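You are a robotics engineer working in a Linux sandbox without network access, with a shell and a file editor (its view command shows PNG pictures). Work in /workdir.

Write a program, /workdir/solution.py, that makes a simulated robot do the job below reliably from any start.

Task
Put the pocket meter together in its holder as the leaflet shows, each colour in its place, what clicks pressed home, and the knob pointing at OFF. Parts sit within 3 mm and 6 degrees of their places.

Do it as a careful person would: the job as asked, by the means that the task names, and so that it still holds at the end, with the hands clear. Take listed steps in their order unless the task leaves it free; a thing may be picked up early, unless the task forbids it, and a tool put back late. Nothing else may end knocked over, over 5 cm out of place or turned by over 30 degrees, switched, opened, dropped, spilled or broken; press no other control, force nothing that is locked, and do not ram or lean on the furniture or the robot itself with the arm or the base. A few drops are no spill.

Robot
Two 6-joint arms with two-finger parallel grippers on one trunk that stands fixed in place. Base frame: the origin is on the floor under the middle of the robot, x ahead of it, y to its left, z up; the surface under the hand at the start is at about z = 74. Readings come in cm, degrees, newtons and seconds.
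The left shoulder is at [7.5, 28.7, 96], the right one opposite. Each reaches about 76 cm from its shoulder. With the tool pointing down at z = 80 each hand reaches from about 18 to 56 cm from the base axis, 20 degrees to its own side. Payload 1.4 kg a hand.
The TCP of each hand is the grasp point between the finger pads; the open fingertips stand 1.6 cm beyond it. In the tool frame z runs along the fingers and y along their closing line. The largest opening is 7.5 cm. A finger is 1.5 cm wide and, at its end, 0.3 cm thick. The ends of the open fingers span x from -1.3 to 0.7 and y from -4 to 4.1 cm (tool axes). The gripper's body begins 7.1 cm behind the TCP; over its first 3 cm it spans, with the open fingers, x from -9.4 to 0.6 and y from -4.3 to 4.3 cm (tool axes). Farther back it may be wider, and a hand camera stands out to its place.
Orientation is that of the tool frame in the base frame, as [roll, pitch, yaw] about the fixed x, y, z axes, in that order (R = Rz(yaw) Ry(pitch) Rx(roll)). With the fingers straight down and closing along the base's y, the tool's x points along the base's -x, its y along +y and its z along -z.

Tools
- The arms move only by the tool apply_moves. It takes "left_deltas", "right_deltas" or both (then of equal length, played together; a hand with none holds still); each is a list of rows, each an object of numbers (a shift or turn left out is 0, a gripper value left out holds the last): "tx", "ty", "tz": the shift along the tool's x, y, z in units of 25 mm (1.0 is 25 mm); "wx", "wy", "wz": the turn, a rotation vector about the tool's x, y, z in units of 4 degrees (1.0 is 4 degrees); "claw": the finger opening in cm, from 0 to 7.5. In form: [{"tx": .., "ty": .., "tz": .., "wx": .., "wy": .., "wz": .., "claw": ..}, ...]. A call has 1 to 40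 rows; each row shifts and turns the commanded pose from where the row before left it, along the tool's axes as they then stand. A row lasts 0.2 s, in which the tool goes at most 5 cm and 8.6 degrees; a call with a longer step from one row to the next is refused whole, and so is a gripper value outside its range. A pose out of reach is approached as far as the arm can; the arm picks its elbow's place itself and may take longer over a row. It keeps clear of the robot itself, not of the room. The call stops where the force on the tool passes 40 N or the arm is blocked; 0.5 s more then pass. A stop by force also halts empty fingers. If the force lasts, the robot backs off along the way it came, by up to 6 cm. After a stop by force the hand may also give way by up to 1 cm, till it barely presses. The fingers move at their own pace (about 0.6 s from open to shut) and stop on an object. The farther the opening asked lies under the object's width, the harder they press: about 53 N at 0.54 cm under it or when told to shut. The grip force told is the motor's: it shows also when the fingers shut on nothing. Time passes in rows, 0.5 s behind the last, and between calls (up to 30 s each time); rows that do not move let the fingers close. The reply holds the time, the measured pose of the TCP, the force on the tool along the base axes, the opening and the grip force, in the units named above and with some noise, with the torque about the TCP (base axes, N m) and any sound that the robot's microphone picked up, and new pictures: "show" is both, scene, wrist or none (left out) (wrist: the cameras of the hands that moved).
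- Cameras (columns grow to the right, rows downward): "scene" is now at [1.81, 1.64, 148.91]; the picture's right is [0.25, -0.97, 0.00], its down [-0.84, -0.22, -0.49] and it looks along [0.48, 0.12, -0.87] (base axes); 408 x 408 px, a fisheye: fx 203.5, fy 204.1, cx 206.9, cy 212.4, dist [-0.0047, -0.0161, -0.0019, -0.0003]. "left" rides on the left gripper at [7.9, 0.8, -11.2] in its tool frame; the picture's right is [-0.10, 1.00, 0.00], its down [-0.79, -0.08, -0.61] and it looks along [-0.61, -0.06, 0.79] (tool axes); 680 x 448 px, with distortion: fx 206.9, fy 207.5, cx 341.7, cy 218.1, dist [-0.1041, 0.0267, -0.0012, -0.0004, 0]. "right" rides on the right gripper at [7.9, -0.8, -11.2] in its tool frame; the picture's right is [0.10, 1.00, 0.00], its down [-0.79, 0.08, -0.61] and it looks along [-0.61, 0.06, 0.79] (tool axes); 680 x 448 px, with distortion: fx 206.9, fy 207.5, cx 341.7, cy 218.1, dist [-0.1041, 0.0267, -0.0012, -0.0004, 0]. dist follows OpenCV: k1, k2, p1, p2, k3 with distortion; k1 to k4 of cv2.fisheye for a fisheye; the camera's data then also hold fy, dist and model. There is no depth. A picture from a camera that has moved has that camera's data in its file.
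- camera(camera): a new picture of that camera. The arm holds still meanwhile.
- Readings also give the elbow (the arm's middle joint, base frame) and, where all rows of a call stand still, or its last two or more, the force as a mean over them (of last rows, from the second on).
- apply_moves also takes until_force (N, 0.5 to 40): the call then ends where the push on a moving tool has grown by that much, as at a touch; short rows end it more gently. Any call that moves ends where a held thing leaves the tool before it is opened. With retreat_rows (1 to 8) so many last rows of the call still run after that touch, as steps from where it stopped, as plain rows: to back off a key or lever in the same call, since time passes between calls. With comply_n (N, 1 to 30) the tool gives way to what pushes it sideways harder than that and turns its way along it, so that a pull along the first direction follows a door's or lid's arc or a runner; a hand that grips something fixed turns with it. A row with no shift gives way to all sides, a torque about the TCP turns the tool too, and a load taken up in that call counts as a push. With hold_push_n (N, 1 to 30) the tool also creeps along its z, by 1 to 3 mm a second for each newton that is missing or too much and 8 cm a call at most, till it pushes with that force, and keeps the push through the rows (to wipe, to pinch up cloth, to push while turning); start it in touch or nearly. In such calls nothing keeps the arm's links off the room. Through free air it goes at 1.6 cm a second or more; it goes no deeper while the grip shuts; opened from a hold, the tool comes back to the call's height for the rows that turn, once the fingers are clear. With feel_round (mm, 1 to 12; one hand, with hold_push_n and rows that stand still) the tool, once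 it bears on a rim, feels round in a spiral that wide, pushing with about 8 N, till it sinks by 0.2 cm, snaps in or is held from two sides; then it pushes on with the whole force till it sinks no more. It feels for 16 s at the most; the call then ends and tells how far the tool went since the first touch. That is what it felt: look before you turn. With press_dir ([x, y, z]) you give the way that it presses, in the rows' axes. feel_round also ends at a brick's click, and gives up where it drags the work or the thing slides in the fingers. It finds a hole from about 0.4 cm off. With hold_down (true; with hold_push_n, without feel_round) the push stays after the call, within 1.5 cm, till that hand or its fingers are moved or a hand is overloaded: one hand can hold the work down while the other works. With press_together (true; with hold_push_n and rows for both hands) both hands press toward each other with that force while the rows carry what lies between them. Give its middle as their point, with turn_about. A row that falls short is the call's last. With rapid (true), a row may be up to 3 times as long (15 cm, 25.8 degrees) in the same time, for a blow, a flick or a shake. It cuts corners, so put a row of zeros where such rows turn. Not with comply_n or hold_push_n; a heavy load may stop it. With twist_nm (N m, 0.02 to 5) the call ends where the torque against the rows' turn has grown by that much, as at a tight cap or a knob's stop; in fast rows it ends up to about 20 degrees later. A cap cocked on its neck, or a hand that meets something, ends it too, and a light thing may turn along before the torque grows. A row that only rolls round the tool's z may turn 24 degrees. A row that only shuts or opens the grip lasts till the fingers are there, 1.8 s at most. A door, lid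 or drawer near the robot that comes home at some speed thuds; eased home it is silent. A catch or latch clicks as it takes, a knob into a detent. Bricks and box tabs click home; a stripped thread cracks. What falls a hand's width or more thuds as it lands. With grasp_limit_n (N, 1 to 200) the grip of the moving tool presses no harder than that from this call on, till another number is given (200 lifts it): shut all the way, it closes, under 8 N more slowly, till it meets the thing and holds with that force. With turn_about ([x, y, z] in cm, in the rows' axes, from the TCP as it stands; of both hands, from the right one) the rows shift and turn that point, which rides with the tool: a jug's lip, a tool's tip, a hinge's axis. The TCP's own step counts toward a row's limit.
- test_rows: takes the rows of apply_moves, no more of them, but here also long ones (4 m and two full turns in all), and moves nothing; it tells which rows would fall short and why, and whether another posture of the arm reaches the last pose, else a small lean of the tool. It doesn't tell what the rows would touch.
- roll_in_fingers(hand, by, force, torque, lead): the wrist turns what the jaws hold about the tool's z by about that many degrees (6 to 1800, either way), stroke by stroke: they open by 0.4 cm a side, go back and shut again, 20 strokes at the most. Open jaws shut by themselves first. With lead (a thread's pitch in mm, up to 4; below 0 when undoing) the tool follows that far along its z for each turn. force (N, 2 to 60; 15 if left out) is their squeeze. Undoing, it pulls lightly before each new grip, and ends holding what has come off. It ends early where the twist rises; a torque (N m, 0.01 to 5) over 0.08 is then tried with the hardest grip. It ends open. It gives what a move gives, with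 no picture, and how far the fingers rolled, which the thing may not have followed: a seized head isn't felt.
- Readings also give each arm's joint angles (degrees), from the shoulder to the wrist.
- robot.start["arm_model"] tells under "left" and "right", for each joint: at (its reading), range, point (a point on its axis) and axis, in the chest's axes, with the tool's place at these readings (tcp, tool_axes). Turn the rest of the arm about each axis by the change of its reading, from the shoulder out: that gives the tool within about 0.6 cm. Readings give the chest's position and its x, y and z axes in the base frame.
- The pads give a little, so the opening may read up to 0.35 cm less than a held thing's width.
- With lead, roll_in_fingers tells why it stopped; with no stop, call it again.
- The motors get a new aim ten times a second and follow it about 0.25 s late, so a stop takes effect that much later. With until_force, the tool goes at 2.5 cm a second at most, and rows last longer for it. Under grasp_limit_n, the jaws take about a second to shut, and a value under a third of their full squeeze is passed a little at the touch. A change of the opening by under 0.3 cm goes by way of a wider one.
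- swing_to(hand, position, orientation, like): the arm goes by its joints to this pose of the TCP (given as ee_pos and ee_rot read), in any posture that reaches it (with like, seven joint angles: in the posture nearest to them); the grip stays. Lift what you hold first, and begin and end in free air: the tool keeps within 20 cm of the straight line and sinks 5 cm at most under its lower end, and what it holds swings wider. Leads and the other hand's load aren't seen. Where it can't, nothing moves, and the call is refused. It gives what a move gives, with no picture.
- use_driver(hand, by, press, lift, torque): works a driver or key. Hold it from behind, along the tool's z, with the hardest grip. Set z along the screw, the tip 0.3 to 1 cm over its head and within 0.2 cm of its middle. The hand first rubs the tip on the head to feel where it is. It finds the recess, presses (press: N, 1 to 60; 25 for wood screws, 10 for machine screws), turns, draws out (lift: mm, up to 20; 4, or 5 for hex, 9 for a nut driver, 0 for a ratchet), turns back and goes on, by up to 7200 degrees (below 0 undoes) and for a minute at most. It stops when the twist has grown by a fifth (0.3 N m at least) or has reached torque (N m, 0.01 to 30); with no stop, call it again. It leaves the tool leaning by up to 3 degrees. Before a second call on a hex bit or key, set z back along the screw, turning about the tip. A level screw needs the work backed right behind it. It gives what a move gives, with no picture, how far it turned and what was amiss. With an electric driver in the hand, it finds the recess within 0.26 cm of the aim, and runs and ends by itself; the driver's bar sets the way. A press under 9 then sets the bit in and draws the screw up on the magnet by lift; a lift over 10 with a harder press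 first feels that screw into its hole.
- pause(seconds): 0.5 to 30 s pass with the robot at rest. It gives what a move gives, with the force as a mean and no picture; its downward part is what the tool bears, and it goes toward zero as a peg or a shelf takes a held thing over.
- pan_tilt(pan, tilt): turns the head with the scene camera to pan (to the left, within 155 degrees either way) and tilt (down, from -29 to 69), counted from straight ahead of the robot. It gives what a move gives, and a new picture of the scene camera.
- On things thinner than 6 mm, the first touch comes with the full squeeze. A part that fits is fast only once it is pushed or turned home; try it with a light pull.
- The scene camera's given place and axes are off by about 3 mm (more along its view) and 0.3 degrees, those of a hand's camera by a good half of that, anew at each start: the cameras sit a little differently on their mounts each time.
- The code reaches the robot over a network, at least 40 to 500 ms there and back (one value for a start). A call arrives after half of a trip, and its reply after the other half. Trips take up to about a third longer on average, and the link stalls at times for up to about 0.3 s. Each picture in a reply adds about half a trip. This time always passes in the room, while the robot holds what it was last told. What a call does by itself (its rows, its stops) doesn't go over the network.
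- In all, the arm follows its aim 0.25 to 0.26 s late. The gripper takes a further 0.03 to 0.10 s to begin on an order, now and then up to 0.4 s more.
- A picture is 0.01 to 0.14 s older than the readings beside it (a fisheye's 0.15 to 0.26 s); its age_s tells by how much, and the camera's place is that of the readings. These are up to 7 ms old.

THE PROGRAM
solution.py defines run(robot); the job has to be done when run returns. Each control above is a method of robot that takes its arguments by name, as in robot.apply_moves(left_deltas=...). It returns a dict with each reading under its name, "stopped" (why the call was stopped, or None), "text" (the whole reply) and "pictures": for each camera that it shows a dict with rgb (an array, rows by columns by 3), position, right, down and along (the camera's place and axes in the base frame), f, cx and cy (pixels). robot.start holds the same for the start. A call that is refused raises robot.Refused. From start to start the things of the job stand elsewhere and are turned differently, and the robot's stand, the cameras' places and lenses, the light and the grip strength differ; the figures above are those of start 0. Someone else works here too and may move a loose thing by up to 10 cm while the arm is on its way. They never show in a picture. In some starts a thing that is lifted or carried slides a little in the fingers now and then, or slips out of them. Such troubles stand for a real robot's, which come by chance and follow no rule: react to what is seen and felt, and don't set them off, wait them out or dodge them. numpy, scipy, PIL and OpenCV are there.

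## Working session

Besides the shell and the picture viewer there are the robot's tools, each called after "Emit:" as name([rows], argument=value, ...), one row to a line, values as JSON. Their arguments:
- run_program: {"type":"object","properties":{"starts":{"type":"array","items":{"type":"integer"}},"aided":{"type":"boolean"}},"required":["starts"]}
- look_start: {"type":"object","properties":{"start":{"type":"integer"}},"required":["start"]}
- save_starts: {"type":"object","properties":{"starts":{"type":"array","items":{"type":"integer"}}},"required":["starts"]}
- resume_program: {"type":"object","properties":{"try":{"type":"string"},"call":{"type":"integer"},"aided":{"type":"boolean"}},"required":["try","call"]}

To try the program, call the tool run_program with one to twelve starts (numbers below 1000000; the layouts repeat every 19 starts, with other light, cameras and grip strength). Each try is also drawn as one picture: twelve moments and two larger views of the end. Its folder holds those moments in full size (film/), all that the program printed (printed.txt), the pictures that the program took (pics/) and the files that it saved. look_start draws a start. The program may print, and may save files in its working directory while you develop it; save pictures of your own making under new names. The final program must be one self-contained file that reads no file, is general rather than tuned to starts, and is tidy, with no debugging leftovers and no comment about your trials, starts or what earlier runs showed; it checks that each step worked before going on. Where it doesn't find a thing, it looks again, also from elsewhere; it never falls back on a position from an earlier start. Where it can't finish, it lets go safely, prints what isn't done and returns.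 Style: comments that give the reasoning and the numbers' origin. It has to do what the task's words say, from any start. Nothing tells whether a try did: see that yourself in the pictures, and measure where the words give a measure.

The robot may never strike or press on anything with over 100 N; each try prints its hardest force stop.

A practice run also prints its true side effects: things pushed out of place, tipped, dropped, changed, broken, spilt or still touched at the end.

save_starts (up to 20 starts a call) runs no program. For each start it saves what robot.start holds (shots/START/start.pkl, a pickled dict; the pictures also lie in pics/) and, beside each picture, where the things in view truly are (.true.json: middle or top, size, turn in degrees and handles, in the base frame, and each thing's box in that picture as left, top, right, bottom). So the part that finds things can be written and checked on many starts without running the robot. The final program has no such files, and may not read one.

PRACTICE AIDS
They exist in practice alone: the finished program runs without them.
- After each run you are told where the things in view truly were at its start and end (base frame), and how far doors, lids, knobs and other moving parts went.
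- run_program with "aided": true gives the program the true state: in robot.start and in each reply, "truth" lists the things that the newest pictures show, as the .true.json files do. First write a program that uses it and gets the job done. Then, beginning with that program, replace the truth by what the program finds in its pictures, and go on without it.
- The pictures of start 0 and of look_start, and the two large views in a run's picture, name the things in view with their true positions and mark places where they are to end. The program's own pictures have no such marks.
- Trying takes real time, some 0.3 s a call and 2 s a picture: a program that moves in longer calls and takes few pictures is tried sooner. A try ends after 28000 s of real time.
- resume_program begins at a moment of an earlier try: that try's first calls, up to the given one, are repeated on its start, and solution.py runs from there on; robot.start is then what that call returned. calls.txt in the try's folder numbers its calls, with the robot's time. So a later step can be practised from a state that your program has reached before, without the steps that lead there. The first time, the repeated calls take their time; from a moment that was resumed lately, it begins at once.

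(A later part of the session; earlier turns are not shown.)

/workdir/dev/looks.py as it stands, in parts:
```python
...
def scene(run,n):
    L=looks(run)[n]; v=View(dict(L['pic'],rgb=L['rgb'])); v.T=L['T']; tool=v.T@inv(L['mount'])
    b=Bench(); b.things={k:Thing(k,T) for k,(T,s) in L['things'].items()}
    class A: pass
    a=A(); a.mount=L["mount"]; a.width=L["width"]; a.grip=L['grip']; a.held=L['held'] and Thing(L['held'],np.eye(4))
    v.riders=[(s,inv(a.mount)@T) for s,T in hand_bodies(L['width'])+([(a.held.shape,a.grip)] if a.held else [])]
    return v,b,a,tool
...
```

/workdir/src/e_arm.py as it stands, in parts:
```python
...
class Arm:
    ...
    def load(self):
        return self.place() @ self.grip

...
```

```bash
cd /workdir && cat src/d_vision.py
```

```text
# ---------------------------------------------------------------- pictures

# Brightness and two colour differences; these weigh more, as shade and glare change them less.
CHANNELS = np.array([[0.33, 0.34, 0.33], [0.8, -0.8, 0.0], [-0.4, -0.4, 0.8]], np.float32)
DAMPED = np.array([0.5, 1, 1], np.float32)
ACROSS = np.arange(-3.75, 4, 0.5)       # where, in pixels, an edge's expected profile is sampled


class View:
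    """One picture, its lens, and the camera's pose (right, down, along), first as it was read."""

    def __init__(self, picture):
        self.rgb = np.asarray(picture['rgb'], np.float32)
        self.image = self.rgb @ CHANNELS.T
        self.focal = np.array([picture['f'], picture.get('fy', picture['f'])])
        self.centre = np.array([picture['cx'], picture['cy']])
        self.dist = np.asarray(picture['dist'], float)
        self.fisheye = picture['model'] == 'fisheye'
        self.T = np.eye(4)
        self.T[:3, :3] = Rotation.from_matrix(np.c_[picture['right'], picture['down'], picture['along']]).as_matrix()
        self.T[:3, 3] = picture['position']
        self.riders = []        # (shape, pose in the camera's frame) of what moves with the camera
        self.shade = None

    def riding(self):
        return [(shape, self.T @ T) for shape, T in self.riders]

    def balance(self, bodies, about):
        """Takes out exposure and colour cast, going by what should be seen within 18 cm of a point."""
        steps = np.linspace(-18, 18, 25)
        points = about + np.array([(x, y, 0) for x in steps for y in steps])
        pixels = self.project(points)
        pixels = pixels[self.shows(pixels)]
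        if len(pixels) > 40:
            _, colours, which = cast(bodies + self.riding(), self.T[:3, 3], self.rays(pixels))
            bright = (which < len(bodies)) & (np.nan_to_num(colours).min(1) > 75)
            if bright.sum() > 20:
                self.rgb = self.rgb / np.median(self.sample(self.rgb, pixels[None])[0, bright] / colours[bright], axis=0)
                self.rgb = self.rgb.astype(np.float32)
                self.image = self.rgb @ CHANNELS.T

    def bend(self, n):
        x, y = n[..., 0], n[..., 1]
        r2 = x * x + y * y
        if self.fisheye:
            angle = np.arctan(np.sqrt(r2) + 1e-9)
            return n * (angle * np.polyval([*self.dist[::-1], 1], angle ** 2) / (np.sqrt(r2) + 1e-9))[..., None]
        k1, k2, p1, p2, k3 = self.dist
        scale = 1 + r2 * (k1 + r2 * (k2 + r2 * k3))
        return np.stack([x * scale + 2 * p1 * x * y + p2 * (r2 + 2 * x * x),
                         y * scale + 2 * p2 * x * y + p1 * (r2 + 2 * y * y)], -1)

    def project(self, points):
        local = apply(inv(self.T), points)
        return self.bend(local[..., :2] / np.maximum(local[..., 2:], 0.05)) * self.focal + self.centre

    def rays(self, pixels):
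        K = np.array([[self.focal[0], 0, self.centre[0]], [0, self.focal[1], self.centre[1]], [0, 0, 1]])
        pixels = np.asarray(pixels, float).reshape(-1, 1, 2)
        if self.fisheye:
            n = cv2.fisheye.undistortPoints(pixels, K, self.dist)
        else:
            n = cv2.undistortPointsIter(pixels, K, self.dist, None, None, (cv2.TERM_CRITERIA_COUNT, 15, 0))
        rays = np.c_[n.reshape(-1, 2), np.ones(len(n))] @ self.T[:3, :3].T
        return rays / np.linalg.norm(rays, axis=1)[:, None]

    def on_level(self, pixels, z):
        rays = self.rays(pixels)
        return self.T[:3, 3] + rays * ((z - self.T[2, 3]) / rays[:, 2])[:, None]

    def shows(self, pixels, margin=4):
        """Inside the picture, and not in the hand cameras' far corners, which are smeared."""
        size = np.array(self.rgb.shape[1::-1])
        return ((pixels > margin) & (pixels < size - 1 - margin)).all(-1) \
            & (np.linalg.norm((pixels - self.centre) / self.focal, axis=-1) < 1.45)

    def sample(self, image, pixels):
        """Values at a two-dimensional array of pixels."""
        return cv2.remap(image, pixels.astype(np.float32), None, cv2.INTER_LINEAR, borderMode=cv2.BORDER_REPLICATE)


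class Trace:
    """Points on those edges of bodies[index] that a view should show, each with the change of
    colour that is expected across it."""

    def __init__(self, view, bodies, index):
        shape, T = bodies[index]
        eye = view.T[:3, 3]
        a, b, n1, n2 = shape.edges.transpose(1, 0, 2)
        to_eye = apply(inv(T), eye) - a
        front1, front2 = (to_eye * n1).sum(1) > 0, (to_eye * n2).sum(1) > 0
        outline_or_crease = (front1 != front2) | (front1 & ((n1 * n2).sum(1) < 0.8))
        length = np.linalg.norm(b - a, axis=1) * view.focal[0] / np.linalg.norm(to_eye, axis=1)
        ends = np.cumsum(length * outline_or_crease)
        spacing = max(1.5, np.sqrt(ends[-1]) / 12)      # pixels; big things need no dense trace
        marks = np.arange(spacing / 2, ends[-1], spacing)
        edge = np.searchsorted(ends, marks)
        points = b[edge] + (a - b)[edge] * ((ends[edge] - marks) / length[edge])[:, None]
        world = apply(T, points)
        pixels = view.project(world)
        along = view.project(apply(T, points + 1e-3 * (b - a)[edge])) - pixels
        normal = np.c_[-along[:, 1], along[:, 0]] / (np.linalg.norm(along, axis=1)[:, None] + 1e-12)
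        distance = np.linalg.norm(world - eye, axis=1)
        keep = np.flatnonzero(view.shows(pixels))
        keep = keep[cast(bodies, eye, (world[keep] - eye) / distance[keep, None])[0] > distance[keep] - 0.03]
        self.profile = np.zeros((0, len(ACROSS) - 1, 3))
        if len(keep):
            spots = pixels[keep, None] + normal[keep, None] * ACROSS[:, None]
            colours = cast(bodies, eye, view.rays(spots), view.shade)[1].reshape(len(keep), -1, 3)
            self.profile = np.nan_to_num(np.diff(colours @ CHANNELS.T, axis=1))
        clear = np.linalg.norm(self.profile[:, len(ACROSS) // 2 - 1], axis=1) > 12
        keep, self.profile = keep[clear], self.profile[clear]
        self.view, self.points, self.normal, self.pixels = view, points[keep], normal[keep], pixels[keep]
        self.edge = edge[keep]; self.solid = shape.owner[self.edge]  #DBG

    def respond(self, T, reach):
        """Slides each expected profile across its edge, in half pixels to +-reach. Gives the shifts
        and how strongly the picture answers (1: just as expected)."""
        shifts = np.arange(-2 * reach, 2 * reach + 1) / 2
        self.pixels = self.view.project(apply(T, self.points))
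        if not len(self.points):
            return shifts, np.zeros((0, len(shifts)))
        steps = np.arange(ACROSS[0] - reach, ACROSS[-1] + reach + 0.1, 0.5)
        seen = self.view.sample(self.view.image, self.pixels[:, None] + self.normal[:, None] * steps[:, None])
        taps = self.profile * np.exp(-0.5 * ((ACROSS[1:] - 0.25) / 2.0) ** 2)[:, None]

        def slide(change):
            windows = np.lib.stride_tricks.sliding_window_view(change, taps.shape[1], axis=1)
            return gaussian_filter1d(np.einsum('nsck,nkc->ns', windows, taps), 1.0, axis=1, mode='nearest')

        # The same done to the expected profile, blurred as the lens does (about 0.8 px), gives the
        # answer's proper height, and how far neighbouring edges pull its peak aside.
        ideal = slide(gaussian_filter1d(np.pad(self.profile, ((0, 0), (4, 4), (0, 0))), 1.6, axis=1))
        self.strength = np.sqrt(np.maximum(ideal[:, 4], 1e-6))
        self.pull = 0.5 * peak_between(ideal[:, 3], ideal[:, 4], ideal[:, 5])
        return shifts, slide(np.diff(seen, axis=1)) / self.strength[:, None] ** 2

    def measure(self, T, reach):
        """Finds each edge within reach: sets where it lies along its normal, and its weight."""
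        shifts, answer = self.respond(T, reach)
        self.found = self.weight = self.answer = np.zeros(len(answer))
        if not len(answer):
            return
        inner = answer[:, 1:-1]
        peaks = (inner > answer[:, :-2]) & (inner >= answer[:, 2:])
        merit = np.where(peaks, np.minimum(inner, 1.0 + 0.1 * inner) * np.exp(-(shifts[1:-1] / reach) ** 2), 0)
        best, rows = merit.argmax(1) + 1, np.arange(len(answer))
        shift = shifts[best] + 0.5 * peak_between(*(answer[rows, best + k] for k in (-1, 0, 1))) - self.pull
        self.found = (self.pixels * self.normal).sum(1) + shift
        self.answer = np.where(merit.max(1) > 0, answer[rows, best], 0)
        # Edges of under about 30 grey levels (strength 13) count for less; so do weak answers.
        self.weight = np.clip(self.answer * self.strength / 13, 0, 1) ** 2 * np.clip(self.answer * 3 - 0.45, 0, 1)

    def misses(self, T):
        return self.found - (self.view.project(apply(T, self.points)) * self.normal).sum(1)

    def slopes(self, T, about):
        """Pixels along each normal for a shift (cm) of the body and a turn (degrees) about a point."""
        world = apply(T, self.points)
        pixels = self.view.project(world)
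        shift = np.stack([((self.view.project(world + 1e-3 * e) - pixels) * self.normal).sum(1) / 1e-3
                          for e in np.eye(3)], 1)
        return np.c_[shift, np.radians(np.cross(world - about, shift))]

    def score(self, T):
        """The share of the expected edges that the picture shows within about half a pixel."""
        self.measure(T, 2)
        if len(self.points) < 6:
            return 0.0
        weight = np.minimum(self.strength / 20, 1)
        good = np.clip(self.answer * 2, 0, 1) * np.exp(-0.5 * (self.misses(T) / 0.7) ** 2)
        return float(good @ weight / weight.sum())


def peak_between(left, middle, right):
    """The top of a parabola through three values, in steps from the middle one."""
    return np.clip(0.5 * (right - left) / np.maximum(2 * middle - left - right, 1e-9), -1.5, 1.5)


class Thing:
    """Something of known shape, with its pose and the covariance of that (cm, degrees)."""

    def __init__(self, name, T, sigma=(1e-3,) * 6):
        self.name, self.shape, self.T = name, SHAPES[name], T
        self.spread = np.diag(np.square(sigma))
        if name in ROUND:
            self.spread[5, 5] = 1e-6
        self.score, self.points = 0.0, 0        # how well the last picture showed it, on how many edge points
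        self.trust = 0.0                        # how clearly it was found: 0.8 will do, 1.2 is beyond doubt
        self.seated = self.clicked = self.missed = False


def bodies_of(things):
    return [(thing.shape, thing.T) for thing in things]


def adjust(view, things, scenery, camera=None, rounds=((6, 4), (3, 2, 2))):
    """Fits things to their edges by robust least squares, each held to its pose by its spread, and
    the view too if camera gives a pose and a spread for it. Sets new poses, spreads and scores."""
    movers = things + [view] * bool(camera)
    priors = [(thing.T, thing.spread) for thing in things] + [camera] * bool(camera)
    stiff = block_diag(*[np.linalg.inv(spread) for _, spread in priors])
    for reaches in rounds:
        bodies = bodies_of(things + scenery) + view.riding()
        traces = [Trace(view, bodies, i) for i in range(len(things))]
        for reach in reaches:
            for trace, thing in zip(traces, things):
                trace.measure(thing.T, reach)
            J = block_diag(*[trace.slopes(thing.T, thing.T[:3, 3]) for trace, thing in zip(traces, things)])
            if camera:
                J = np.c_[J, -np.vstack([trace.slopes(thing.T, view.T[:3, 3]) for trace, thing in zip(traces, things)])]
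            miss = np.concatenate([trace.misses(thing.T) for trace, thing in zip(traces, things)])
            weight = np.concatenate([trace.weight for trace in traces])
            off = np.concatenate([gap(mover.T, T) for mover, (T, _) in zip(movers, priors)])
            step = np.zeros(len(off))
            for width in np.geomspace(reach, max(0.4, reach / 6), 6):
                # Neighbouring points err together, so each counts as if it were good to 0.6 px only.
                w = weight / (1 + ((miss - J @ step) / width) ** 2) ** 2 / 0.6 ** 2
                information = J.T @ (J * w[:, None]) + stiff
                step = np.linalg.solve(information, J.T @ (w * miss) - stiff @ off)
            for mover, own in zip(movers, step.reshape(-1, 6)):
                mover.T = nudge(mover.T, own)
    spread = np.linalg.inv(information)
    for i, mover in enumerate(movers):
        mover.spread = spread[6 * i:6 * i + 6, 6 * i:6 * i + 6]
    for trace, thing in zip(traces, things):
        thing.score, thing.points = trace.score(thing.T), len(trace.points)


def misfit(view, bodies, around):
    """How badly the bodies' colours match the picture, over a grid that covers some points."""
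    pixels = view.project(around)
    steps = [np.linspace(low, high, 50) for low, high in zip(pixels.min(0), pixels.max(0))]
    pixels = np.stack(np.meshgrid(*steps), -1).reshape(-1, 2)
    colours = cast(bodies + view.riding(), view.T[:3, 3], view.rays(pixels))[1] @ CHANNELS.T
    apart = np.linalg.norm((view.sample(view.image, pixels[None])[0] - colours) * DAMPED, axis=1)
    return np.nansum(np.minimum(apart, 80) * view.shows(pixels))


def hunt(view, known, shape, turns, centre, reach):
    """Looks within reach of a point for spots that the shape, turned in one of the given ways,
    explains better than the known bodies do. Gives (merit, pose), best first; the pose is only
    known up to a shift along the line of sight."""
    eye = view.T[:3, 3]
    distance = norm(centre - eye)
    cell = max(0.8 * distance / view.focal[0], shape.radius / 22)
    half = int((shape.radius + shape.size[2] * 0.5) / cell) + 3
    span = int(reach / cell)
    steps = cell * np.arange(-span - half, span + half + 1)
    grid = centre + np.stack(np.meshgrid(steps, steps, [0], indexing='ij'), -1)[:, :, 0]
    rays = (grid - eye) / np.linalg.norm(grid - eye, axis=-1, keepdims=True)
    pixels = view.project(grid)
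    depth, expected, _ = cast(known + view.riding(), eye, rays.reshape(-1, 3))
    depth = depth.reshape(grid.shape[:2])
    usable = view.shows(pixels) & (depth > 0.6 * np.linalg.norm(grid - eye, axis=-1))
    if shape.size[2] < 10:      # only tall things show against the unknown room
        usable &= np.isfinite(depth)
    seen, expected = view.sample(view.rgb, pixels), np.nan_to_num(expected, nan=128).reshape(grid.shape)
    if shape.radius < 4:
        # Shade and glare are what a small thing's surroundings have in common; hidden spots vote both ways.
        light = np.where(usable[..., None], 100 * seen / (expected + 1), 100 + 50 * (-1) ** np.arange(len(grid))[:, None])
        seen = seen * 100 / cv2.medianBlur(light.clip(55, 160).astype(np.uint8), 4 * half + 1)
    seen = seen @ CHANNELS.T * DAMPED
    unexplained = np.linalg.norm(seen - expected @ CHANNELS.T * DAMPED, axis=-1)
    palette = np.unique([s.colour * shade for s in shape.solids for shade in (1, 0.6)], axis=0) @ CHANNELS.T * DAMPED
    apart = np.linalg.norm(seen - palette[:, None, None], axis=-1)
    gains = ((unexplained - apart) / (unexplained + apart + 6) * usable).astype(np.float32)     # 6: the grain
    promise = cv2.blur(np.maximum(gains.max(0), 0), (max(2, int(shape.size[:2].min() / cell)),) * 2)

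    # The shape looks about the same all over a tile that is a third of the distance wide.
    found = []
    tiles = np.array_split(np.arange(half, half + 2 * span + 1), int(6 * reach / distance) + 1)
    for rows, columns in ((r, c) for r in tiles for c in tiles):
        if promise[np.ix_(rows, columns)].max() < 0.12:
            continue
        i, j = rows[len(rows) // 2], columns[len(columns) // 2]
        window = np.s_[rows[0] - half:rows[-1] + half + 1, columns[0] - half:columns[-1] + half + 1]
        patch = rays[i - half:i + half + 1, j - half:j + half + 1]
        for turn in turns:
            colours = cast([(shape, pose(grid[i, j]) @ turn @ pose(-shape.middle))], eye, patch.reshape(-1, 3))[1]
            inside = np.isfinite(colours[:, 0]).reshape(patch.shape[:2]).astype(np.float32)
            nearest = np.linalg.norm(np.nan_to_num(colours) @ CHANNELS.T * DAMPED - palette[:, None], axis=-1).argmin(0)
            masks = {k: inside * (nearest == k).reshape(inside.shape) for k in np.unique(nearest[inside.ravel() > 0])}
            # Each colour should gain where the shape has it, and lose just outside the outline.
            outside = 1 - cv2.dilate(inside, np.ones((3, 3)))
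            rims = {k: cv2.blur(mask, (7, 7)) * outside for k, mask in masks.items()}
            rim_size = sum(rim.sum() for rim in rims.values())
            merit = sum(cv2.matchTemplate(gains[k][window], masks[k] / inside.sum() - 0.6 * rims[k] / rim_size, cv2.TM_CCORR)
                        for k in masks)
            for a, b in np.argwhere((merit >= cv2.dilate(merit, np.ones((7, 7)))) & (merit > 0.2)):
                found.append((float(merit[a, b]), pose(grid[rows[a], columns[b]]) @ turn @ pose(-shape.middle)))
    return sorted(found, key=lambda entry: -entry[0])
```

```bash
cd /workdir && cat src/g_plan.py
```

```text
# ---------------------------------------------------------------- where each part belongs, and how it is held

NO_CATCH, LIGHT, STIFF = 0, 12, 22      # N; light catches take at 3 to 7, stiff ones at up to 17


class Part:
    """base, seat: the thing that it goes on, and where on that
    entry: how far above its seat it first meets something that it must fit
    point, depth: its spot between the pads, and how far the fingertips reach below that
    widths: its width for each yaw of the hand that has faces to grip
    catch: how hard it may be pressed to make it click
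    shifts: how far along its faces the fingers may be set
    snags: whether it may hang on a rib or an end stop inside its seat"""

    def __init__(self, base, seat, entry, point, depth, widths, catch, shifts=(0,), snags=False):
        self.base, self.seat, self.entry, self.catch, self.snags = base, pose(seat), entry, catch, snags
        self.point, self.depth, self.widths, self.shifts = point, depth, widths, shifts
        # Any higher under a light push, and it is on the rim. A stiff catch holds a part up longer.
        self.mouth = entry * (0.4 if catch == LIGHT else 0.8)

    def tool(self, yaw, lean, shift):
        """The tool's pose in the part's frame. The more it leans, the nearer the part lies to the
        fingertips' lower corner, so that the pads still cover it."""
        x = 0.008 * lean
        drop = (0.6 - abs(x)) * abs(np.sin(np.radians(lean)))
        z = FINGER[0, 0] - (self.depth - drop) / np.cos(np.radians(lean))
        return flat(*self.point, yaw) @ hand((shift, 0, 0), 0, lean) @ pose((-x, 0, -z))


def both_ways(wide, long):
    return {0: wide, 90: long, 180: wide, 270: long}


def all_round(diameter):
    return dict.fromkeys(range(0, 360, 15), diameter)


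# In the leaflet's order, with its colours and sides.
PARTS = {
    'battery': Part('holder', (-3.0, 0, 0.81), 2.25, (0, 0, 1.25), 0.55, both_ways(4.9, 2.62), STIFF, snags=True),
    'board': Part('holder', (0, 0, 2.62), 0.45, (0.6, 0, 0.7), 0.4, all_round(0.68), NO_CATCH),
    'white fuse': Part('board', (-3.39, 1.3, 0.56), 0.45, (0, 0, 0.31), 0.27, both_ways(0.6, 3.2), STIFF, (0, -0.07, -0.14), snags=True),
    'orange fuse': Part('board', (-3.39, -1.3, 0.56), 0.45, (0, 0, 0.31), 0.27, both_ways(0.6, 3.2), STIFF, (0, -0.07, -0.14), snags=True),
    'white button': Part('board', (6.6, 1.3, 1.0), 0.56, (0, 0, 0.85), 0.45, all_round(1.08), LIGHT),
    'black button': Part('board', (6.6, -1.3, 1.0), 0.56, (0, 0, 0.85), 0.45, all_round(1.08), LIGHT),
    'rotor': Part('board', (0.6, 0, 0.18), 0.95, (0, 0, 0.97), 0.42, all_round(1.55), NO_CATCH),
    'display': Part('board', (4.2, 0, 0.16), 0.35, (0, 0, 0.95), 0.35, both_ways(4.4, 2.4), NO_CATCH),
    'front shell': Part('holder', (0, 0, 2.8), 0.85, (0, 0, 1.2), 0.6, {0: 6.0, 180: 6.0}, STIFF),
    'knob': Part('front shell', (0.58, 0, 1.15), 0.65, (0, 0, 1.7), 0.42, both_ways(0.9, 2.8), LIGHT),
    'black collar': Part('front shell', (-6.6, 1.3, 1.8), 0.62, (0, 0, 0.65), 0.35, all_round(1.56), LIGHT),
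    'red collar': Part('front shell', (-6.6, -1.3, 1.8), 0.62, (0, 0, 0.65), 0.35, all_round(1.56), LIGHT),
}
LEANS = (-24, -18, -12, -6, 0, 8, 16, 24, 30, 36, 41)
TRAVEL = TABLE + 7.5        # the finished meter, the tallest thing in the way, stands 6.1 high
RELAY_COST = 12             # what setting a part down on the way counts for, against cramped grips
MARGINS, MARGIN_COSTS = (0, 0.08, 0.16, 0.24, 0.32), (np.inf, 20, 8, 3, 1, 0)
# The fingers look 1.2 cm wide at their rounded ends, but touch things as if they were 1.4.
FINGER_POINTS = np.array([(x, y, z) for a, b, count in ((0, 1, 14), (1, 2, 8))
                          for z, x0, x1, y0, y1 in np.linspace(FINGER[a], FINGER[b], count)
                          for x in np.linspace(x0 - 0.08, x1 + 0.1, 9) for y in (y0, y1)])
# Edges of the gripper's body, the camera and the wrist.
HAND_POINTS = np.array([(x, s * y, z) for s in np.linspace(-1, 1, 5) for x, y, z in
                        ((-9.4, 5.0, -6.5), (0.9, 5.0, -6.5), (-9.4, 6.5, -12), (10.5, 3.0, -9.5), (-9.4, 4.5, -22))])


def symmetries(name):
    return range(0, 360, 15 if name in ROUND else 180 if name in TWO_WAY else 360)


def seat_of(bench, name):
    """Where a part belongs, turned as nearly as it may be to how it lies now."""
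    seat = bench[PARTS[name].base].T @ PARTS[name].seat
    turn = yaw_of(inv(seat) @ bench[name].T)
    return seat @ flat(0, 0, 0, turn - wrap(turn, symmetries(name).step))


def apart(thing, T):
    """How far the farthest point of a thing lies from where it would in another pose."""
    return np.linalg.norm(apply(thing.T, thing.shape.points) - apply(T, thing.shape.points), axis=1).max()


def unseated(bench, name):
    """Whether a part has left its seat; on the rim, one of its edges lies over 4 mm too high."""
    return name in PARTS and apart(bench[name], seat_of(bench, name)) > 0.35


def entered(bench, name):
    """Whether a part that clicks lies past the rim of its seat, so that it only wants pressing."""
    off = gap(bench[name].T, seat_of(bench, name))
    return PARTS[name].catch > 0 and norm(off[:2]) < 0.35 and off[2] < PARTS[name].mouth and norm(off[3:]) < 20


def aloft(T, bodies):
    """The tool's pose raised so that hand and load clear all on the table."""
    return raised(T, max(0, TRAVEL - min(apply(T @ own, shape.points)[:, 2].min() for shape, own in bodies)))


def relief(bodies, xs, ys):
    """Heights above the table over a grid."""
    points = np.stack(np.meshgrid(xs, ys, [0], indexing='ij'), -1).reshape(-1, 3)
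    return np.maximum(heights(bodies, points) - TABLE, -9).reshape(len(xs), len(ys))


def round_patch(radius):
    return cv2.getStructuringElement(cv2.MORPH_ELLIPSE, (2 * round(radius) + 1,) * 2)


class Site:
    """A pose of a part, and what it costs to have a hand on it there. The surroundings are kept
    as heights along the part's own upright, since that is the way the fingers come and go."""
    CELL, HALF = 0.08, 80

    def __init__(self, bench, name, T, entry=0.0, seat=False):
        self.name, self.part, self.T, self.entry, self.seat = name, PARTS[name], T, entry, seat
        self.bench, self.strains, self.squeezes, self.shunned = bench, {}, {}, []
        level = flat(0, 0, TABLE) @ inv(T)
        steps = self.CELL * np.arange(-self.HALF, self.HALF + 1)
        top = relief([(thing.shape, level @ thing.T) for thing in bench.things.values() if thing.name != name], steps, steps)
        # The fingertips may touch what the part lies on; from all else they keep a margin.
        self.reliefs = [cv2.dilate(np.where(top > 0.1, top + min(margin, 0.1), top - 0.1), round_patch(margin / self.CELL))
                        for margin in MARGINS]

    def cost(self, arm, grip, *widths):
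        """For a grip (yaw, lean, shift), with the fingers at each of some openings."""
        if (arm, grip) not in self.strains:
            self.strains[arm, grip] = self.strain(arm, self.part.tool(*grip)) + 8 * self.shunned.count(grip[:2])
        if np.isinf(self.strains[arm, grip]):
            return np.inf
        for width in widths:
            if (grip, width) not in self.squeezes:
                self.squeezes[grip, width] = self.squeeze(self.part.tool(*grip), width)
        return self.strains[arm, grip] + max(self.squeezes[grip, width] for width in widths)

    def squeeze(self, H, width):
        points = apply(H, np.vstack([(FINGER_POINTS + (0, width / 2, 0)) * (1, side, 1) for side in SIDES]))
        i, j = (points[:, :2] / self.CELL + self.HALF).round().astype(int).clip(0, 2 * self.HALF).T
        return MARGIN_COSTS[sum((points[:, 2] > top[i, j]).all() for top in self.reliefs)]

    def strain(self, arm, H):
        """An arm likes room to its joints' limits, a bent elbow and a straight wrist. For a hard
        press its command goes some 2 cm down and back, and there it needs room as well."""
        T = self.T @ H
        room = arm.room(T)
        if room < 3:
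            return np.inf
        room = min(room, arm.room(aloft(T, [(SHAPES[self.name], inv(H))])) + 2)
        if room < 3 or self.bench.clearance(apply(T, HAND_POINTS)) < 1.0:
            return np.inf
        q = arm.joints(T)
        hemmed = self.seat and self.part.catch == STIFF and arm.room(pose((-2, 0, -2)) @ T) < 0
        return (8 * hemmed + (max(0, 14 - room) / 4) ** 2 + (max(0, 65 - q[2]) / 15) ** 2
                + (q[5] / 70) ** 2 + ((q[4] - 90) / 25) ** 2)


class Plan:
    """The cheapest way for one arm to take a part at one site and to put it down at another,
    where it lies turned against them by `turns`. H is the tool's pose in the part's frame.
    final: the goal is the part's seat; entered: it is in there already and only wants pressing."""
    final = entered = False

    def __init__(self, arms, source, target, turns=(0, 0)):
        part, self.cost, self.source, self.target = source.part, np.inf, source, target
        for arm, lean, shift in itertools.product(arms, LEANS, part.shifts):
            # At about 12 degrees of lean the wrist stands right over the fingertips.
            own = ((lean - 12) / 12) ** 2 + 3 * abs(shift)
            for yaw, width in part.widths.items():
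                grip = ((yaw + turns[0]) % 360, lean, shift)
                taking, spare = min((price + source.cost(arm, grip, width, width + spare), spare)
                                    for spare, price in ((1.0, 0), (0.7, 1), (0.4, 4)))
                if own + taking >= self.cost:
                    continue
                putting, spin = min((target.cost(arm, ((yaw + turns[1] + spin) % 360, lean, shift), width + 0.2), spin)
                                    for spin in symmetries(source.name))
                if own + taking + putting < self.cost:
                    self.cost, self.arm, self.H = own + taking + putting, arm, part.tool(yaw, lean, shift)
                    self.grip, self.spin = grip, flat(0, 0, 0, turns[1] + spin)
                    self.goal, self.width, self.opening = target.T @ self.spin, width, width + spare
                    self.info = (arm.side, round(self.cost, 1), 'yaw', round(yaw_of(source.T) + yaw) % 360, round(yaw_of(self.goal) + yaw) % 360, 'lean', lean, spare, shift, self.goal[:3, 3].round(1))  #DBG

    def set_aside(self, bench):
        """Makes its goal a level spot that suits the grip as it has come to be, or else the part's old place."""
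        choices = [(50, self.source, np.eye(4))]
        for (extra, site), turn in itertools.product(resting_places(bench, self.source.name), range(0, 360, 15)):
            spin = flat(0, 0, 0, turn)
            H = spin @ inv(self.arm.grip)
            choices.append((extra + site.strain(self.arm, H) + site.squeeze(H, self.width + 0.5), site, spin))
        _, self.target, self.spin = min(choices, key=lambda choice: choice[0])
        self.final, self.goal = False, self.target.T @ self.spin


def resting_places(bench, name):
    """Free level spots on the table or the parts boards, first those that both arms reach best,
    as (extra cost, site). The knob stands best in its ring; elsewhere it balances on its stem."""
    cell = 0.25
    xs, ys = np.arange(26, 56, cell), np.arange(-20, 24, cell)
    top = relief(bodies_of([thing for thing in bench.things.values() if thing.name != name]), xs, ys)
    patch = round_patch((np.hypot(*SHAPES[name].size[:2]) / 2 + 0.7) / cell)
    free = (cv2.dilate(top, patch) - cv2.erode(top, patch) < 0.05) & (top > -0.1) & (top < 0.9)
    spots = []
    for i, j in sorted(np.argwhere(free), key=lambda ij: np.hypot(xs[ij[0]] - 39, 0.7 * ys[ij[1]])):
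        if len(spots) < 5 and all(np.hypot(xs[i] - x, ys[j] - y) > 5 for x, y, _ in spots):
            spots.append((xs[i], ys[j], TABLE + top[i, j]))
    places = [(10 * (name == 'knob'), Site(bench, name, pose(spot))) for spot in spots]
    in_ring = bench['mat'].T @ pose((*RING, 0.88))
    if name == 'knob' and all(norm(gap(thing.T, in_ring)[:2]) > thing.shape.radius + 1.5
                              for thing in bench.loose() if thing.name != name):
        places.append((0, Site(bench, name, in_ring, 0.68)))
    return places


def make_plan(bench, arms, name, shunned=()):
    """Straight to the seat if that comes easy; else to a place where the part can be taken anew.
    shunned: the (yaw, lean) of grips that have failed on it."""
    part = PARTS[name]
    source = Site(bench, name, bench[name].T, 0.7, entered(bench, name))
    source.shunned = shunned
    seat = Site(bench, name, bench[part.base].T @ part.seat, part.entry, True)
    best = Plan(arms, source, source if source.seat else seat)
    # The tilt of a part that leans is known too roughly for a seat, so it is better laid flat first.
    best.final, best.entered, least = True, source.seat, best.cost + 30 * (tilt_of(source.T) > 5)
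    if least > RELAY_COST + 2 and name in ON_MAT and not best.entered:
        for extra, place in resting_places(bench, name):
            for turn in range(0, symmetries(name).step, 15):
                first = Plan(arms, source, place, (0, turn))
                if first.cost + extra + RELAY_COST < least:
                    total = first.cost + extra + RELAY_COST + Plan(arms, place, seat, (turn, 0)).cost
                    if total < least:
                        best, least = first, total
    best.total = least  #DBG
    if np.isinf(least):
        raise Failure('no arm can take it from where it lies')
    return best
```

```bash
cd /workdir && cat src/e_arm.py
```

```text
# ---------------------------------------------------------------- the arms
# Six joints: shoulder pan and lift, elbow, wrist pitch, yaw and roll. Lengths and ranges are those
# of robot.start['arm_model'], but the elbow is kept 14 degrees short of stretched.

LIMITS = np.array([(-148, 173), (-88, 118), (28, 175), (-88, 88), (2, 178), (-118, 118)], float)
UPPER_ARM, FOREARM, BEND = 26.4, np.hypot(24.5, 6.0), np.arctan2(6.0, 24.5)
WRIST_TO_TOOL = pose((0, 0, 0), (0, 90, 0)) @ pose((4.4, 0, 16.63))

# Measured on the arms, for each joint. A motor stays where it is while its command lies within
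# FRICTION (degrees) of SAG from it. Once it slides, it comes to rest SCATTER from where it should.
FRICTION = np.array([0.4, 1.55, 0.9, 0.7, 0.75, 0.7])
SAG = np.array([0, -0.27, -0.25, 0.15, 0, 0])
SCATTER = np.array([0.1, 0.15, 0.3, 0.2, 0.1, 0.1])
PLAY = np.array([0.2, 0, 0, 0, 0, 0])       # how far a motor may stray without taking its link along
TRAILING = np.array([0, 0, 0, 0.7, 0.7, 0.7])       # rows of its speed that it trails beyond the common delay
STIFFNESS = np.array([140, 140, 140, 17.5, 17.5, 17.5])     # N cm a degree
LIFT, PITCH, YAW, ROLL = 1, 3, 4, 5
ONLY_LIFT, DOWN = np.eye(6)[LIFT], -np.eye(3)[2]

# What sets the true hand apart from its readings: the motors' zeros (6), a shift of the whole arm
# (3), and a rest that holds only near the posture where it was seen (6).
REST = np.array([0.15, 0.15, 0.15, 0.3, 0.3, 0.3])
ERROR_SIZES = np.r_[np.full(6, 2.0), np.full(3, 1.0), REST]


def shoulder(sign):
    return np.array([6.0, 30.0 * sign, 96.0])


def forward(sign, q):
    pitch = q[1] + q[2] - 90 + q[3]
    a, b, c = np.radians(q[1]), np.radians(q[1] + q[2]) - BEND, np.radians(pitch)
    out = 2 + UPPER_ARM * np.sin(a) + FOREARM * np.sin(b) + 7.4 * np.cos(c)
    up = UPPER_ARM * np.cos(a) + FOREARM * np.cos(b) - 7.4 * np.sin(c)
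    return (flat(*shoulder(sign), -sign * q[0]) @ pose((out, 0, up), (0, pitch, 0))
            @ flat(0, 0, 0, sign * (q[4] - 90)) @ pose(turn=(-sign * q[5], 0, 0)) @ WRIST_TO_TOOL)


def inverse(sign, T):
    """The joint angles for a pose of the tool; beyond reach the elbow comes out stretched."""
    wrist = T @ inv(WRIST_TO_TOOL)
    x, y, z = wrist[:3, 3] - shoulder(sign)
    pan = np.degrees(np.arctan2(y, x))
    M = flat(0, 0, 0, -pan) @ wrist
    pitch, yaw, roll = np.arctan2(-M[2, 0], M[0, 0]), np.arcsin(np.clip(M[1, 0], -1, 1)), np.arctan2(-M[1, 2], M[1, 1])
    out, up = np.hypot(x, y) - 2 - 7.4 * np.cos(pitch), z + 7.4 * np.sin(pitch)
    fold = np.arccos(np.clip((out ** 2 + up ** 2 - UPPER_ARM ** 2 - FOREARM ** 2) / (2 * UPPER_ARM * FOREARM), -1, 1))
    lift = np.arctan2(out, up) - np.arctan2(FOREARM * np.sin(fold), UPPER_ARM + FOREARM * np.cos(fold))
    return np.r_[-sign * pan, np.degrees([lift, fold + BEND, pitch + np.pi / 2 - lift - fold - BEND,
                                         np.pi / 2 + sign * yaw, -sign * roll])]


def slopes(function, x):
    """How a pose changes with each of the numbers that it depends on."""
    T = function(x)
    return np.array([gap(function(x + 0.01 * e), T) / 0.01 for e in np.eye(len(x))]).T


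def hand(xyz, yaw=0.0, lean=0.0):
    """A pose of the tool: fingers down, tips leaning out towards yaw, the camera on the other side."""
    return flat(*xyz, yaw) @ pose(turn=(0, 180 - lean, 0))


def hand_bodies(width):
    return [(SHAPES[side], flat(0, side * width / 2, 0)) for side in SIDES] + [(SHAPES['palm'], np.eye(4))]


def raised(T, by):
    return flat(0, 0, by) @ T


def eased(count):
    """Shares of a way, for a move that starts and ends gently."""
    s = np.arange(1, count + 1) / count
    return s - 0.6 * np.sin(2 * np.pi * s) / (2 * np.pi)


class Interrupted(Exception):
    """A move did not go as commanded."""


class Dropped(Interrupted):
    """The load has left the fingers."""


class Arm:
    """One arm. Poses that go in and out are true ones, as far as its camera has taught it."""

    def __init__(self, robot, side):
        self.robot, self.side, self.sign = robot, side, 1 if side == 'left' else -1
        self.errors, self.spread = np.zeros(15), np.diag(ERROR_SIZES ** 2)
        self.sag, self.drag = SAG.copy(), np.zeros(6)       # drag: friction beyond what was expected
        self.angles = np.delete(robot.start[side + '_joint angles'], 2)
        self.held = self.grip = None    # the thing in the fingers, and its pose in the tool's frame
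        self.snapped = False            # whether the last thing heard was a part clicking home
        self.astray = False             # whether a move has fallen short since the last swing
        self.take(robot.start)
        self.aim, self.seen_at = forward(self.sign, self.motors), self.angles
        self.mount = self.find_mount(View(robot.start['pictures'][side]))

    def find_mount(self, view):
        """The camera's pose in the tool's frame, corrected by where the fingers show."""
        view.T = inv(self.aim) @ view.T
        fingers = [Thing(side, flat(0, side * self.width / 2, 0)) for side in SIDES]
        backdrop = Thing('table', pose((0, 0, 12), (180, 0, 0)))
        adjust(view, fingers, [Thing('palm', np.eye(4)), backdrop], (view.T, 0.2 ** 2 * np.eye(6)))
        log('mount', self.side, view.T[:3, 3], mean_score(fingers))  #DBG
        return view.T

    def bodies(self):
        """Hand and load in the tool's frame."""
        return hand_bodies(self.width) + ([(self.held.shape, self.grip)] if self.held else [])

    # ---- readings and true poses

    def take(self, reply):
        """Notes a reply. The joint angles are rounded to 0.1 degrees, so the tool's place refines them."""
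        self.listen(reply)
        q = np.delete(reply[self.side + '_joint angles'], 2)
        weighted = 5 * slopes(lambda q: forward(self.sign, q), q)[:3]
        miss = 5 * (reply[self.side + '_ee_pos'] - forward(self.sign, q)[:3, 3])
        self.motors = q + np.linalg.solve(weighted.T @ weighted + np.eye(6), weighted.T @ miss)
        self.angles = np.clip(self.angles, self.motors - PLAY, self.motors + PLAY)
        self.width = reply[self.side + '_gripper_width']
        self.reply = reply  #DBG

    def listen(self, reply):
        for sound in re.findall('snap|pop', reply.get('heard', '')):
            self.snapped = sound == 'snap'

    def fade(self, q):
        return np.exp(-0.5 * (norm(q - self.seen_at) / 20) ** 2)

    def place(self, q=None, errors=None):
        """The tool's true pose, now or at other joint angles."""
        errors = self.errors if errors is None else errors
        q = self.angles if q is None else q
        return nudge(pose(errors[6:9]) @ forward(self.sign, q + errors[:6]), errors[9:] * self.fade(q))

    def load(self):
        return self.place() @ self.grip

    def joints(self, T):
        """The joint angles at which the tool truly has the pose T."""
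        T = pose(-self.errors[6:9]) @ T
        rest = self.errors[9:] * self.fade(inverse(self.sign, T) - self.errors[:6])
        return inverse(self.sign, nudge(T, -rest)) - self.errors[:6]

    def room(self, T):
        """Degrees left to the nearest joint limit. None are left where camera or gripper would come near
        the space that the robot keeps free round its stand (x < 19, z < 87 as read) and shoulder (10 cm)."""
        q = self.joints(T)
        points = apply(forward(self.sign, q), [self.mount[:3, 3], (-9.4, 4.3, -7.1), (-9.4, -4.3, -7.1)])
        free = ((points[:, 0] > 20.5) | (points[:, 2] > 88.2)) & (np.linalg.norm(points - shoulder(self.sign), axis=1) > 13)
        return min((q - LIMITS[:, 0]).min(), (LIMITS[:, 1] - q).min()) if free.all() else -5.0

    def picture(self):
        """A picture, the camera's expected pose and its covariance: the first half of a Kalman step."""
        reply = self.robot.camera(camera=self.side)
        self.listen(reply)
        view = View(reply['pictures'][self.side])
        keep = np.r_[np.ones(9), np.full(6, self.fade(self.angles))]
        self.errors, self.spread = self.errors * keep, self.spread * np.outer(keep, keep)
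        self.spread[9:, 9:] += np.diag(REST ** 2 * (1.1 - keep[9:] ** 2))
        self.seen_at = self.angles
        self.effect = slopes(lambda errors: self.place(errors=errors) @ self.mount, self.errors)
        view.T, view.spread = self.place() @ self.mount, self.effect @ self.spread @ self.effect.T
        view.riders = [(shape, inv(self.mount) @ T) for shape, T in self.bodies()]
        return view

    def learn(self, view):
        """The second half: takes in where the picture puts the camera."""
        expected = self.effect @ self.spread @ self.effect.T
        gain = self.spread @ self.effect.T @ np.linalg.inv(expected)
        for _ in range(2):
            self.errors = self.errors + gain @ gap(view.T, self.place() @ self.mount)
        self.spread = self.spread - gain @ (expected - view.spread) @ gain.T

    # ---- moving

    def send(self, commands, claw=None, **options):
        """Commands the motors through angles, one set a row, or more rows where a step is too long."""
        rows, aims = [], []
        commands = [np.r_[q[:PITCH], np.clip(q, *LIMITS.T)[PITCH:]] for q in commands]
        for aim in [forward(self.sign, q) for q in commands] or [self.aim]:
            step = gap(aim, self.aim)
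            count = int(max(norm(step[:3]) / 4.8, norm(step[3:]) / 8.3)) + 1
            for _ in range(count):
                local = np.r_[step[:3] @ self.aim[:3, :3] / 2.5, step[3:] @ self.aim[:3, :3] / 4] / count
                rows.append(dict(zip(('tx', 'ty', 'tz', 'wx', 'wy', 'wz'), map(float, local.round(6)))))
                self.aim = nudge(self.aim, step / count)
                aims.append(self.aim)
        if claw is not None:
            rows[0]['claw'] = float(np.clip(claw, 0, 7.5))
        for first in range(0, len(rows), 40):
            reply = self.robot.apply_moves(**{self.side + '_deltas': rows[first:first + 40]}, **options)
            self.take(reply)
            if reply['stopped']:
                self.aim = forward(self.sign, self.motors)      # a stop sets the command to the reading
                raise (Dropped if 'left the tool' in reply['stopped'] else Interrupted)(reply['stopped'])
            short = re.search(r'out of reach.*?row (\d+)', reply['text'])
            if short:       # the call has ended at that row, and its command stands
                self.aim, self.astray = aims[first + int(short[1]) - 1], True
                raise Interrupted('a pose was out of reach')

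    def swing(self, T):
        """Through free air by the robot's own planner; this also tells the command anew."""
        q = self.joints(T)
        aim = forward(self.sign, q)
        angles = Rotation.from_matrix(aim[:3, :3]).as_euler('xyz', degrees=True)
        self.take(self.robot.swing_to(hand=self.side, position=aim[:3, 3].tolist(), orientation=angles.tolist(),
                                      like=np.insert(q, 2, 0).tolist()))
        self.aim, self.angles, self.astray = aim, self.motors, False

    def friction(self):
        """The shoulder's friction grows with the load that it bears."""
        return FRICTION + self.drag + 0.96 * (np.sin(np.radians(self.motors[LIFT])) - 0.7) * ONLY_LIFT

    def follow(self, path, free=True, **options):
        """Takes the joints through a list of angles. One that is to turn is commanded ahead by its
        friction. The others get the command at which friction holds them best, and so do all at the
        end of a move through free air; what that move is missed by is made good in later ones."""
        before, sense, commands = self.angles, np.zeros(6), []
        for last, q in zip([before] + path + path[-1:], path + path[-1:] * 2):
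            sense = np.clip(sense + (q - last) / 0.05, -1, 1)
            commands.append(q + self.sag + sense * self.friction() + TRAILING * (q - last))
        self.send(commands + [q + self.sag] * free, **options)
        self.angles = np.where(np.abs(sense) == 1, self.motors, self.angles)
        miss = q - self.angles
        log('    follow', self.side, len(commands), 'step', q - before, 'miss', miss, 'sag', self.sag, 'drag', self.drag)  #DBG
        if free and np.abs(miss).max() < 2.5:       # a greater miss is no matter of friction
            stuck = (np.ptp([before] + path, axis=0) < 1.5) & (np.abs(self.angles - before) < 0.05)     # it lacked more than it shows
            lack = np.clip(miss + stuck * sense * SCATTER, -0.8, 0.8) * (np.abs(sense) == 1)
            self.sag = np.clip(self.sag + 0.2 * lack, SAG - 1, SAG + 1)
            self.drag = np.clip(self.drag + 0.12 * lack * sense, -0.6 * FRICTION, FRICTION)

    def line(self, start, end, pace):
        """Joint angles along a straight way, at most `pace` cm a row. The hand turns about the
        upright in the sense that the wrist's range allows, so that a level load stays level.
        Where that turn would swing the wrist out of reach, the way bows inwards or upwards."""
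        q0, q1 = self.joints(start), self.joints(end)
        between = [forward(self.sign, q0 + s * (q1 - q0)) for s in np.linspace(0, 1, 7)]
        yaw = sum(yaw_of(b @ inv(a)) for a, b in zip(between, between[1:]))
        yaw += wrap(yaw_of(end @ inv(start)) - yaw)
        step = gap(nudge(end, np.array([0, 0, 0, 0, 0, -yaw])), start)
        count = int(1.6 * max(norm(step[:3]) / pace, np.hypot(norm(step[3:]), yaw) / (2 * pace))) + 1
        inwards = (shoulder(self.sign) - start[:3, 3]) * (1, 1, 0)
        bows = [size * way for size in (0, 2, 4, 7, 10) for way in (inwards / norm(inwards), -DOWN)]
        for bow in bows * int(abs(yaw) > 10) + bows[:1]:
            poses = [nudge(nudge(start, s * step), np.r_[bow * np.sin(np.pi * s), 0, 0, s * yaw]) for s in eased(count)]
            if min(map(self.room, poses)) > min(2, self.room(start) - 0.5, self.room(end) - 0.5):
                break
        return [self.joints(T) for T in poses]

    def through(self, poses, pace=4.0, **options):
        """Straight from pose to pose. A joint that would turn by less than it scatters is left alone."""
        q = self.angles
        path = [q for a, b in zip([self.place()] + poses, poses) for q in self.line(a, b, pace)]
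        needed = np.ptp([q] + path, axis=0) > 1.5 * SCATTER
        self.follow([np.where(needed, angles, q) for angles in path], **options)

    def turns_to(self, T, frame, heading):
        """The turns of shoulder and wrist that bring a frame on the tool to T's place and, if it is
        off by more than `heading` degrees, to its yaw. The elbow, which scatters most, has no part."""
        q = self.angles
        J, miss = slopes(lambda q: self.place(q) @ frame, q), gap(T, self.place() @ frame)
        rows, joints = [0, 1, 2, 5], [LIFT, PITCH, YAW, ROLL]
        count = 4 if abs(miss[5]) > heading else 3
        turns = np.zeros(6)
        turns[joints[:count]] = np.linalg.solve(J[np.ix_(rows[:count], joints[:count])], miss[rows[:count]])
        return turns, np.abs(turns) * np.linalg.norm(J[:3], axis=0)

    def trim(self, T, frame, within, heading, rise=np.inf):
        """Pulses single joints, each till what it can put right is under `within` cm (the shoulder:
        under `rise`). The others stay put meanwhile. Tells whether anything had to move."""
        for count in range(10):
            turns, shifts = self.turns_to(T, frame, heading)
            limits = np.array([np.inf, rise, np.inf, within, within, 0]) * (1 + 0.1 * count)
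            log('   trim', turns, shifts)  #DBG
            if not (shifts > limits).any():
                break
            self.follow([self.angles + turns * (shifts > limits)])
        return count > 0

    def push(self, about, force):
        """How far beyond the angles `about` the motors must be commanded to push with a force."""
        return force @ slopes(self.place, about)[:3] / np.radians(1) / STIFFNESS

    def sink(self, T, entry, force):
        """Lowers the load to T and pushes lightly. Till the load is past `entry` the shoulder turns alone,
        which can't scatter it sideways; then the wrist keeps its way straight. Gives the angles at T."""
        q = self.angles
        J = slopes(lambda q: self.place(q) @ self.grip, q)[:3]
        inside = q + ONLY_LIFT * (T[2, 3] + max(entry - 0.15, 0) - self.load()[2, 3]) / J[2, LIFT]
        home = inside.copy()
        home[[LIFT, PITCH]] += np.linalg.lstsq(J[:, [LIFT, PITCH]], gap(T, self.place(inside) @ self.grip)[:3], rcond=None)[0]
        stops = [q, inside, home, home + self.push(home, force * DOWN) * ONLY_LIFT]
        self.follow([q for a, b in zip(stops, stops[1:]) for q in np.linspace(a, b, int(abs(b - a)[LIFT] / 0.3) + 2)[1:]], False)
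        return home

    def press(self, about, force):
        push, start = self.push(about, force), inverse(self.sign, self.aim)
        end = about + self.sag + push + np.clip(push / 0.1, -1, 1) * self.friction()
        with contextlib.suppress(Interrupted):      # the jolt of a part that shoots home may stop the call
            self.send(list(np.linspace(start, end, 5)[1:]) + [end] * 2)

    def ease(self):
        """Takes a push off but for what friction holds, some 4 N: the least pull would undo a click."""
        self.send([self.angles + self.sag])

    def claw(self, width, **options):
        self.send([], width, **options)
```

```bash
cd /workdir && cat dev/lg.sh dev/zoom.py dev/replay.py dev/t_tilt.py | head -150; ls runs/032_start213 runs/032_start213/pics | head -30
```

```text
#!/bin/bash
# lg.sh run pattern [from call]
grep -E "$2" /workdir/runs/$1*/log.txt | sed -E 's/ cpu[0-9]+//; s/np.float64//g; s/  */ /g; s/\[ /[/g; s/ \]/]/g; s/\b0\.([0-9])/.\1/g' | awk -v f="${3:-0}" '{n=substr($1,2)+0; if(n>=f) print}' | cut -c1-${W:-170}
# zoom.py RUN x y z half n... : crops round a world point (as read), upright
exec(open('/workdir/dev/lib.py').read())
run=sys.argv[1]; p=pictures(run); cx,cy,half=map(int,sys.argv[2:5]); ns=[int(a) for a in sys.argv[5:]]; ims=[]
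for n in ns:
    im=p[n][1]['rgb'][::-1,::-1][cy-half:cy+half,cx-half:cx+half]; ims.append(cv2.resize(im,(450,450),interpolation=cv2.INTER_CUBIC))
sheet(ims,min(3,len(ims)),labels=ns)
# replay.py RUN : runs the present sources on the recorded replies; saves what each look saw
exec(open('/workdir/dev/lib.py').read())
import copy
run=sys.argv[1]; cs=calls(run); P=pictures(run); d=glob.glob(f'/workdir/runs/{run}*')[0]
class Fake:
    Refused=ValueError
    def __init__(s):
        s.start=cs[0][3]; s.n=0; s.t=0
        for c in ('left','right','scene'): s.start['pictures'][c]=loadpic(f'{d}/pics/000_{c}.png')
    def __getattr__(s,name):
        def call(**kw):
            s.n+=1; n,nm,k,r=cs[s.n]; assert nm==name and n<int(os.environ.get('UPTO',9999)),(n,nm,name)
            if n in P: r['pictures']={P[n][0]:P[n][1]}
            return r
        return call
REC=Fake(); out={}
def log(*a):
    t=' '.join(str(round(x,2) if isinstance(x,float) else x) for x in a)
    if len(sys.argv)>2 and re.search(sys.argv[2],t) and REC.n>=int((sys.argv+[0])[3]): print(REC.n,re.sub(' +',' ',t).replace('0.','.')[:170])
look=Bench.look
def mylook(self,arm,push=0):
    v=look(self,arm,push)
    if v: out[REC.n]=dict(side=arm.side,motors=arm.motors,angles=arm.angles,push=push,errors=arm.errors,T=v.T,rgb=v.rgb.clip(0,255).astype(np.uint8),pic={k:x for k,x in P[REC.n][1].items() if k!='rgb'},mount=arm.mount,width=arm.width,held=arm.held and arm.held.name,grip=arm.grip,things={k:(t.T,t.seated) for k,t in self.things.items()})
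    return v
Bench.look=mylook
try:
    job=Job(REC); job.survey()
    for name in PARTS: job.fit(name)
except Exception as e: print(repr(e))
pickle.dump(out,open(f'/tmp/looks_{run}.pkl','wb')); print(run,len(out))
exec(open('/workdir/dev/lib.py').read())
L=pickle.load(open('/tmp/looks_028_start163.pkl','rb'))
ims=[];labels=[]
for n in (16,18,20,22):
    d=L[n]; v=View(dict(d['pic'],rgb=d['rgb'])); v.T=d['T']
    th={k:Thing(k,T) for k,(T,s) in d['things'].items() if k!='display'}
    # offset of bench frame from truth
    tr=start_truth(163); off=th['holder'].T@inv(tr['holder'])
    R=pose(turn=(14,-1.9,0))@flat(0,0,0,13)
    T=off@pose((50.9,-25.8,76.0))@R@pose(-SHAPES['display'].middle)
    t=Thing('display',T,LEANING); adjust(v,[t],list(th.values()),rounds=((4,3),(3,2),(2,2)))
    print(n,t.score,apply(T,t.shape.middle),apply(t.T,t.shape.middle),tilt_of(t.T),yaw_of(t.T))
    c=v.project(apply(t.T,t.shape.middle)).astype(int); crop=(c[0]-50,c[1]-40,c[0]+50,c[1]+40)
    b=bodies_of([t]+list(th.values()))
    ims+= [overlay(v,b,[],crop,4),overlay(v,b,[0],crop,4),cv2.resize(render(v,b,crop,2),None,fx=2,fy=2)[::-1,::-1]]
sheet(ims,3)
runs/032_start213:
calls.pkl
calls.txt
film
film.png
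log.txt
pics
printed.txt
solution.py
state_battery.pkl
state_black_button.pkl
state_board.pkl
state_display.pkl
state_front_shell.pkl
state_knob.pkl
state_orange_fuse.pkl
state_rotor.pkl
state_white_button.pkl
state_white_fuse.pkl

runs/032_start213/pics:
000_left.json
000_left.png
000_right.json
000_right.png
000_scene.json
000_scene.png
003_scene.json
003_scene.png
006_left.json
```

```bash
cd /workdir && W=200 dev/lg.sh 032_start213 'find knob|tipped knob' | head; ls runs/032_start213/pics | grep png | head -20 | tr '\n' ' '; python - <<'E'
import json,glob
for f in sorted(glob.glob('shots/4/pics/*scene.true.json')):
    d=json.load(open(f))
    t=d if isinstance(d,list) else d.get('things',d)
    for x in t:
        if 'knob' in str(x.get('name')): print(x)
E
ls shots
```

```text
[12 37s] tipped knob .37 .4 .43 [.23 .37 -0.] [35.83 -8.07 75.88]
[12 37s] find knob merit .59 score .37 134 [35.87 -8.14 74.8] 128.23 .01 [[.61, .31], [.61, .34], [.59, .37], [.59, .27], [.56, .26]]
[14 51s] tipped knob .45 .49 2.46 [-2.38 -.62 0.] [35.84 -8.28 75.91]
[14 51s] find knob merit .62 score .45 119 [35.84 -8.3 74.8] -26.4 .02 [[.62, .42], [.62, .45], [.6, .4], [.6, .31], [.58, .3]]
[16 58s] tipped knob .4 .41 1.89 [-.86 1.68 0.] [35.81 -8.03 75.91]
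[16 58s] find knob merit .61 score .4 137 [35.81 -8.07 74.8] 121.17 .01 [[.66, .31], [.64, .32], [.62, .26], [.62, .26], [.61, .4]]
[247 549s] tipped knob .39 .36 1.32 [-1.08 .75 -0.] [35.86 -7.97 75.88]
[247 549s] find knob merit .52 score .39 138 [35.82 -8.02 74.79] 131.71 .02 [[.55, .24], [.55, .23], [.52, .39], [.5, .21], [.49, .25]]
[249 555s] tipped knob .49 .5 .22 [-.14 -.17 0.] [35.96 -8.18 75.89]
[249 555s] find knob merit .39 score .47 83 [35.86 -8.25 74.79] -40.18 .01 [[.43, .37], [.42, .41], [.4, .38], [.39, .49], [.38, .38]]
000_left.png 000_right.png 000_scene.png 003_scene.png 006_left.png 008_left.png 013_right.png 015_right.png 018_right.png 021_right.png 026_left.png 028_left.png 034_left.png 039_left.png 041_left.png 044_left.png 048_left.png 054_left.png 057_left.png 059_left.png {'name': 'range knob', 'centre': [35.7, -8.3, 75.9], 'size': [2.8, 2.8, 2.2], 'yaw': 35.0, 'tilt': 30, 'foot_top_z': [73.9, 77.8]}
0
1
10
11
12
13
14
15
16
17
18
2
3
4
5
6
7
8
9
```

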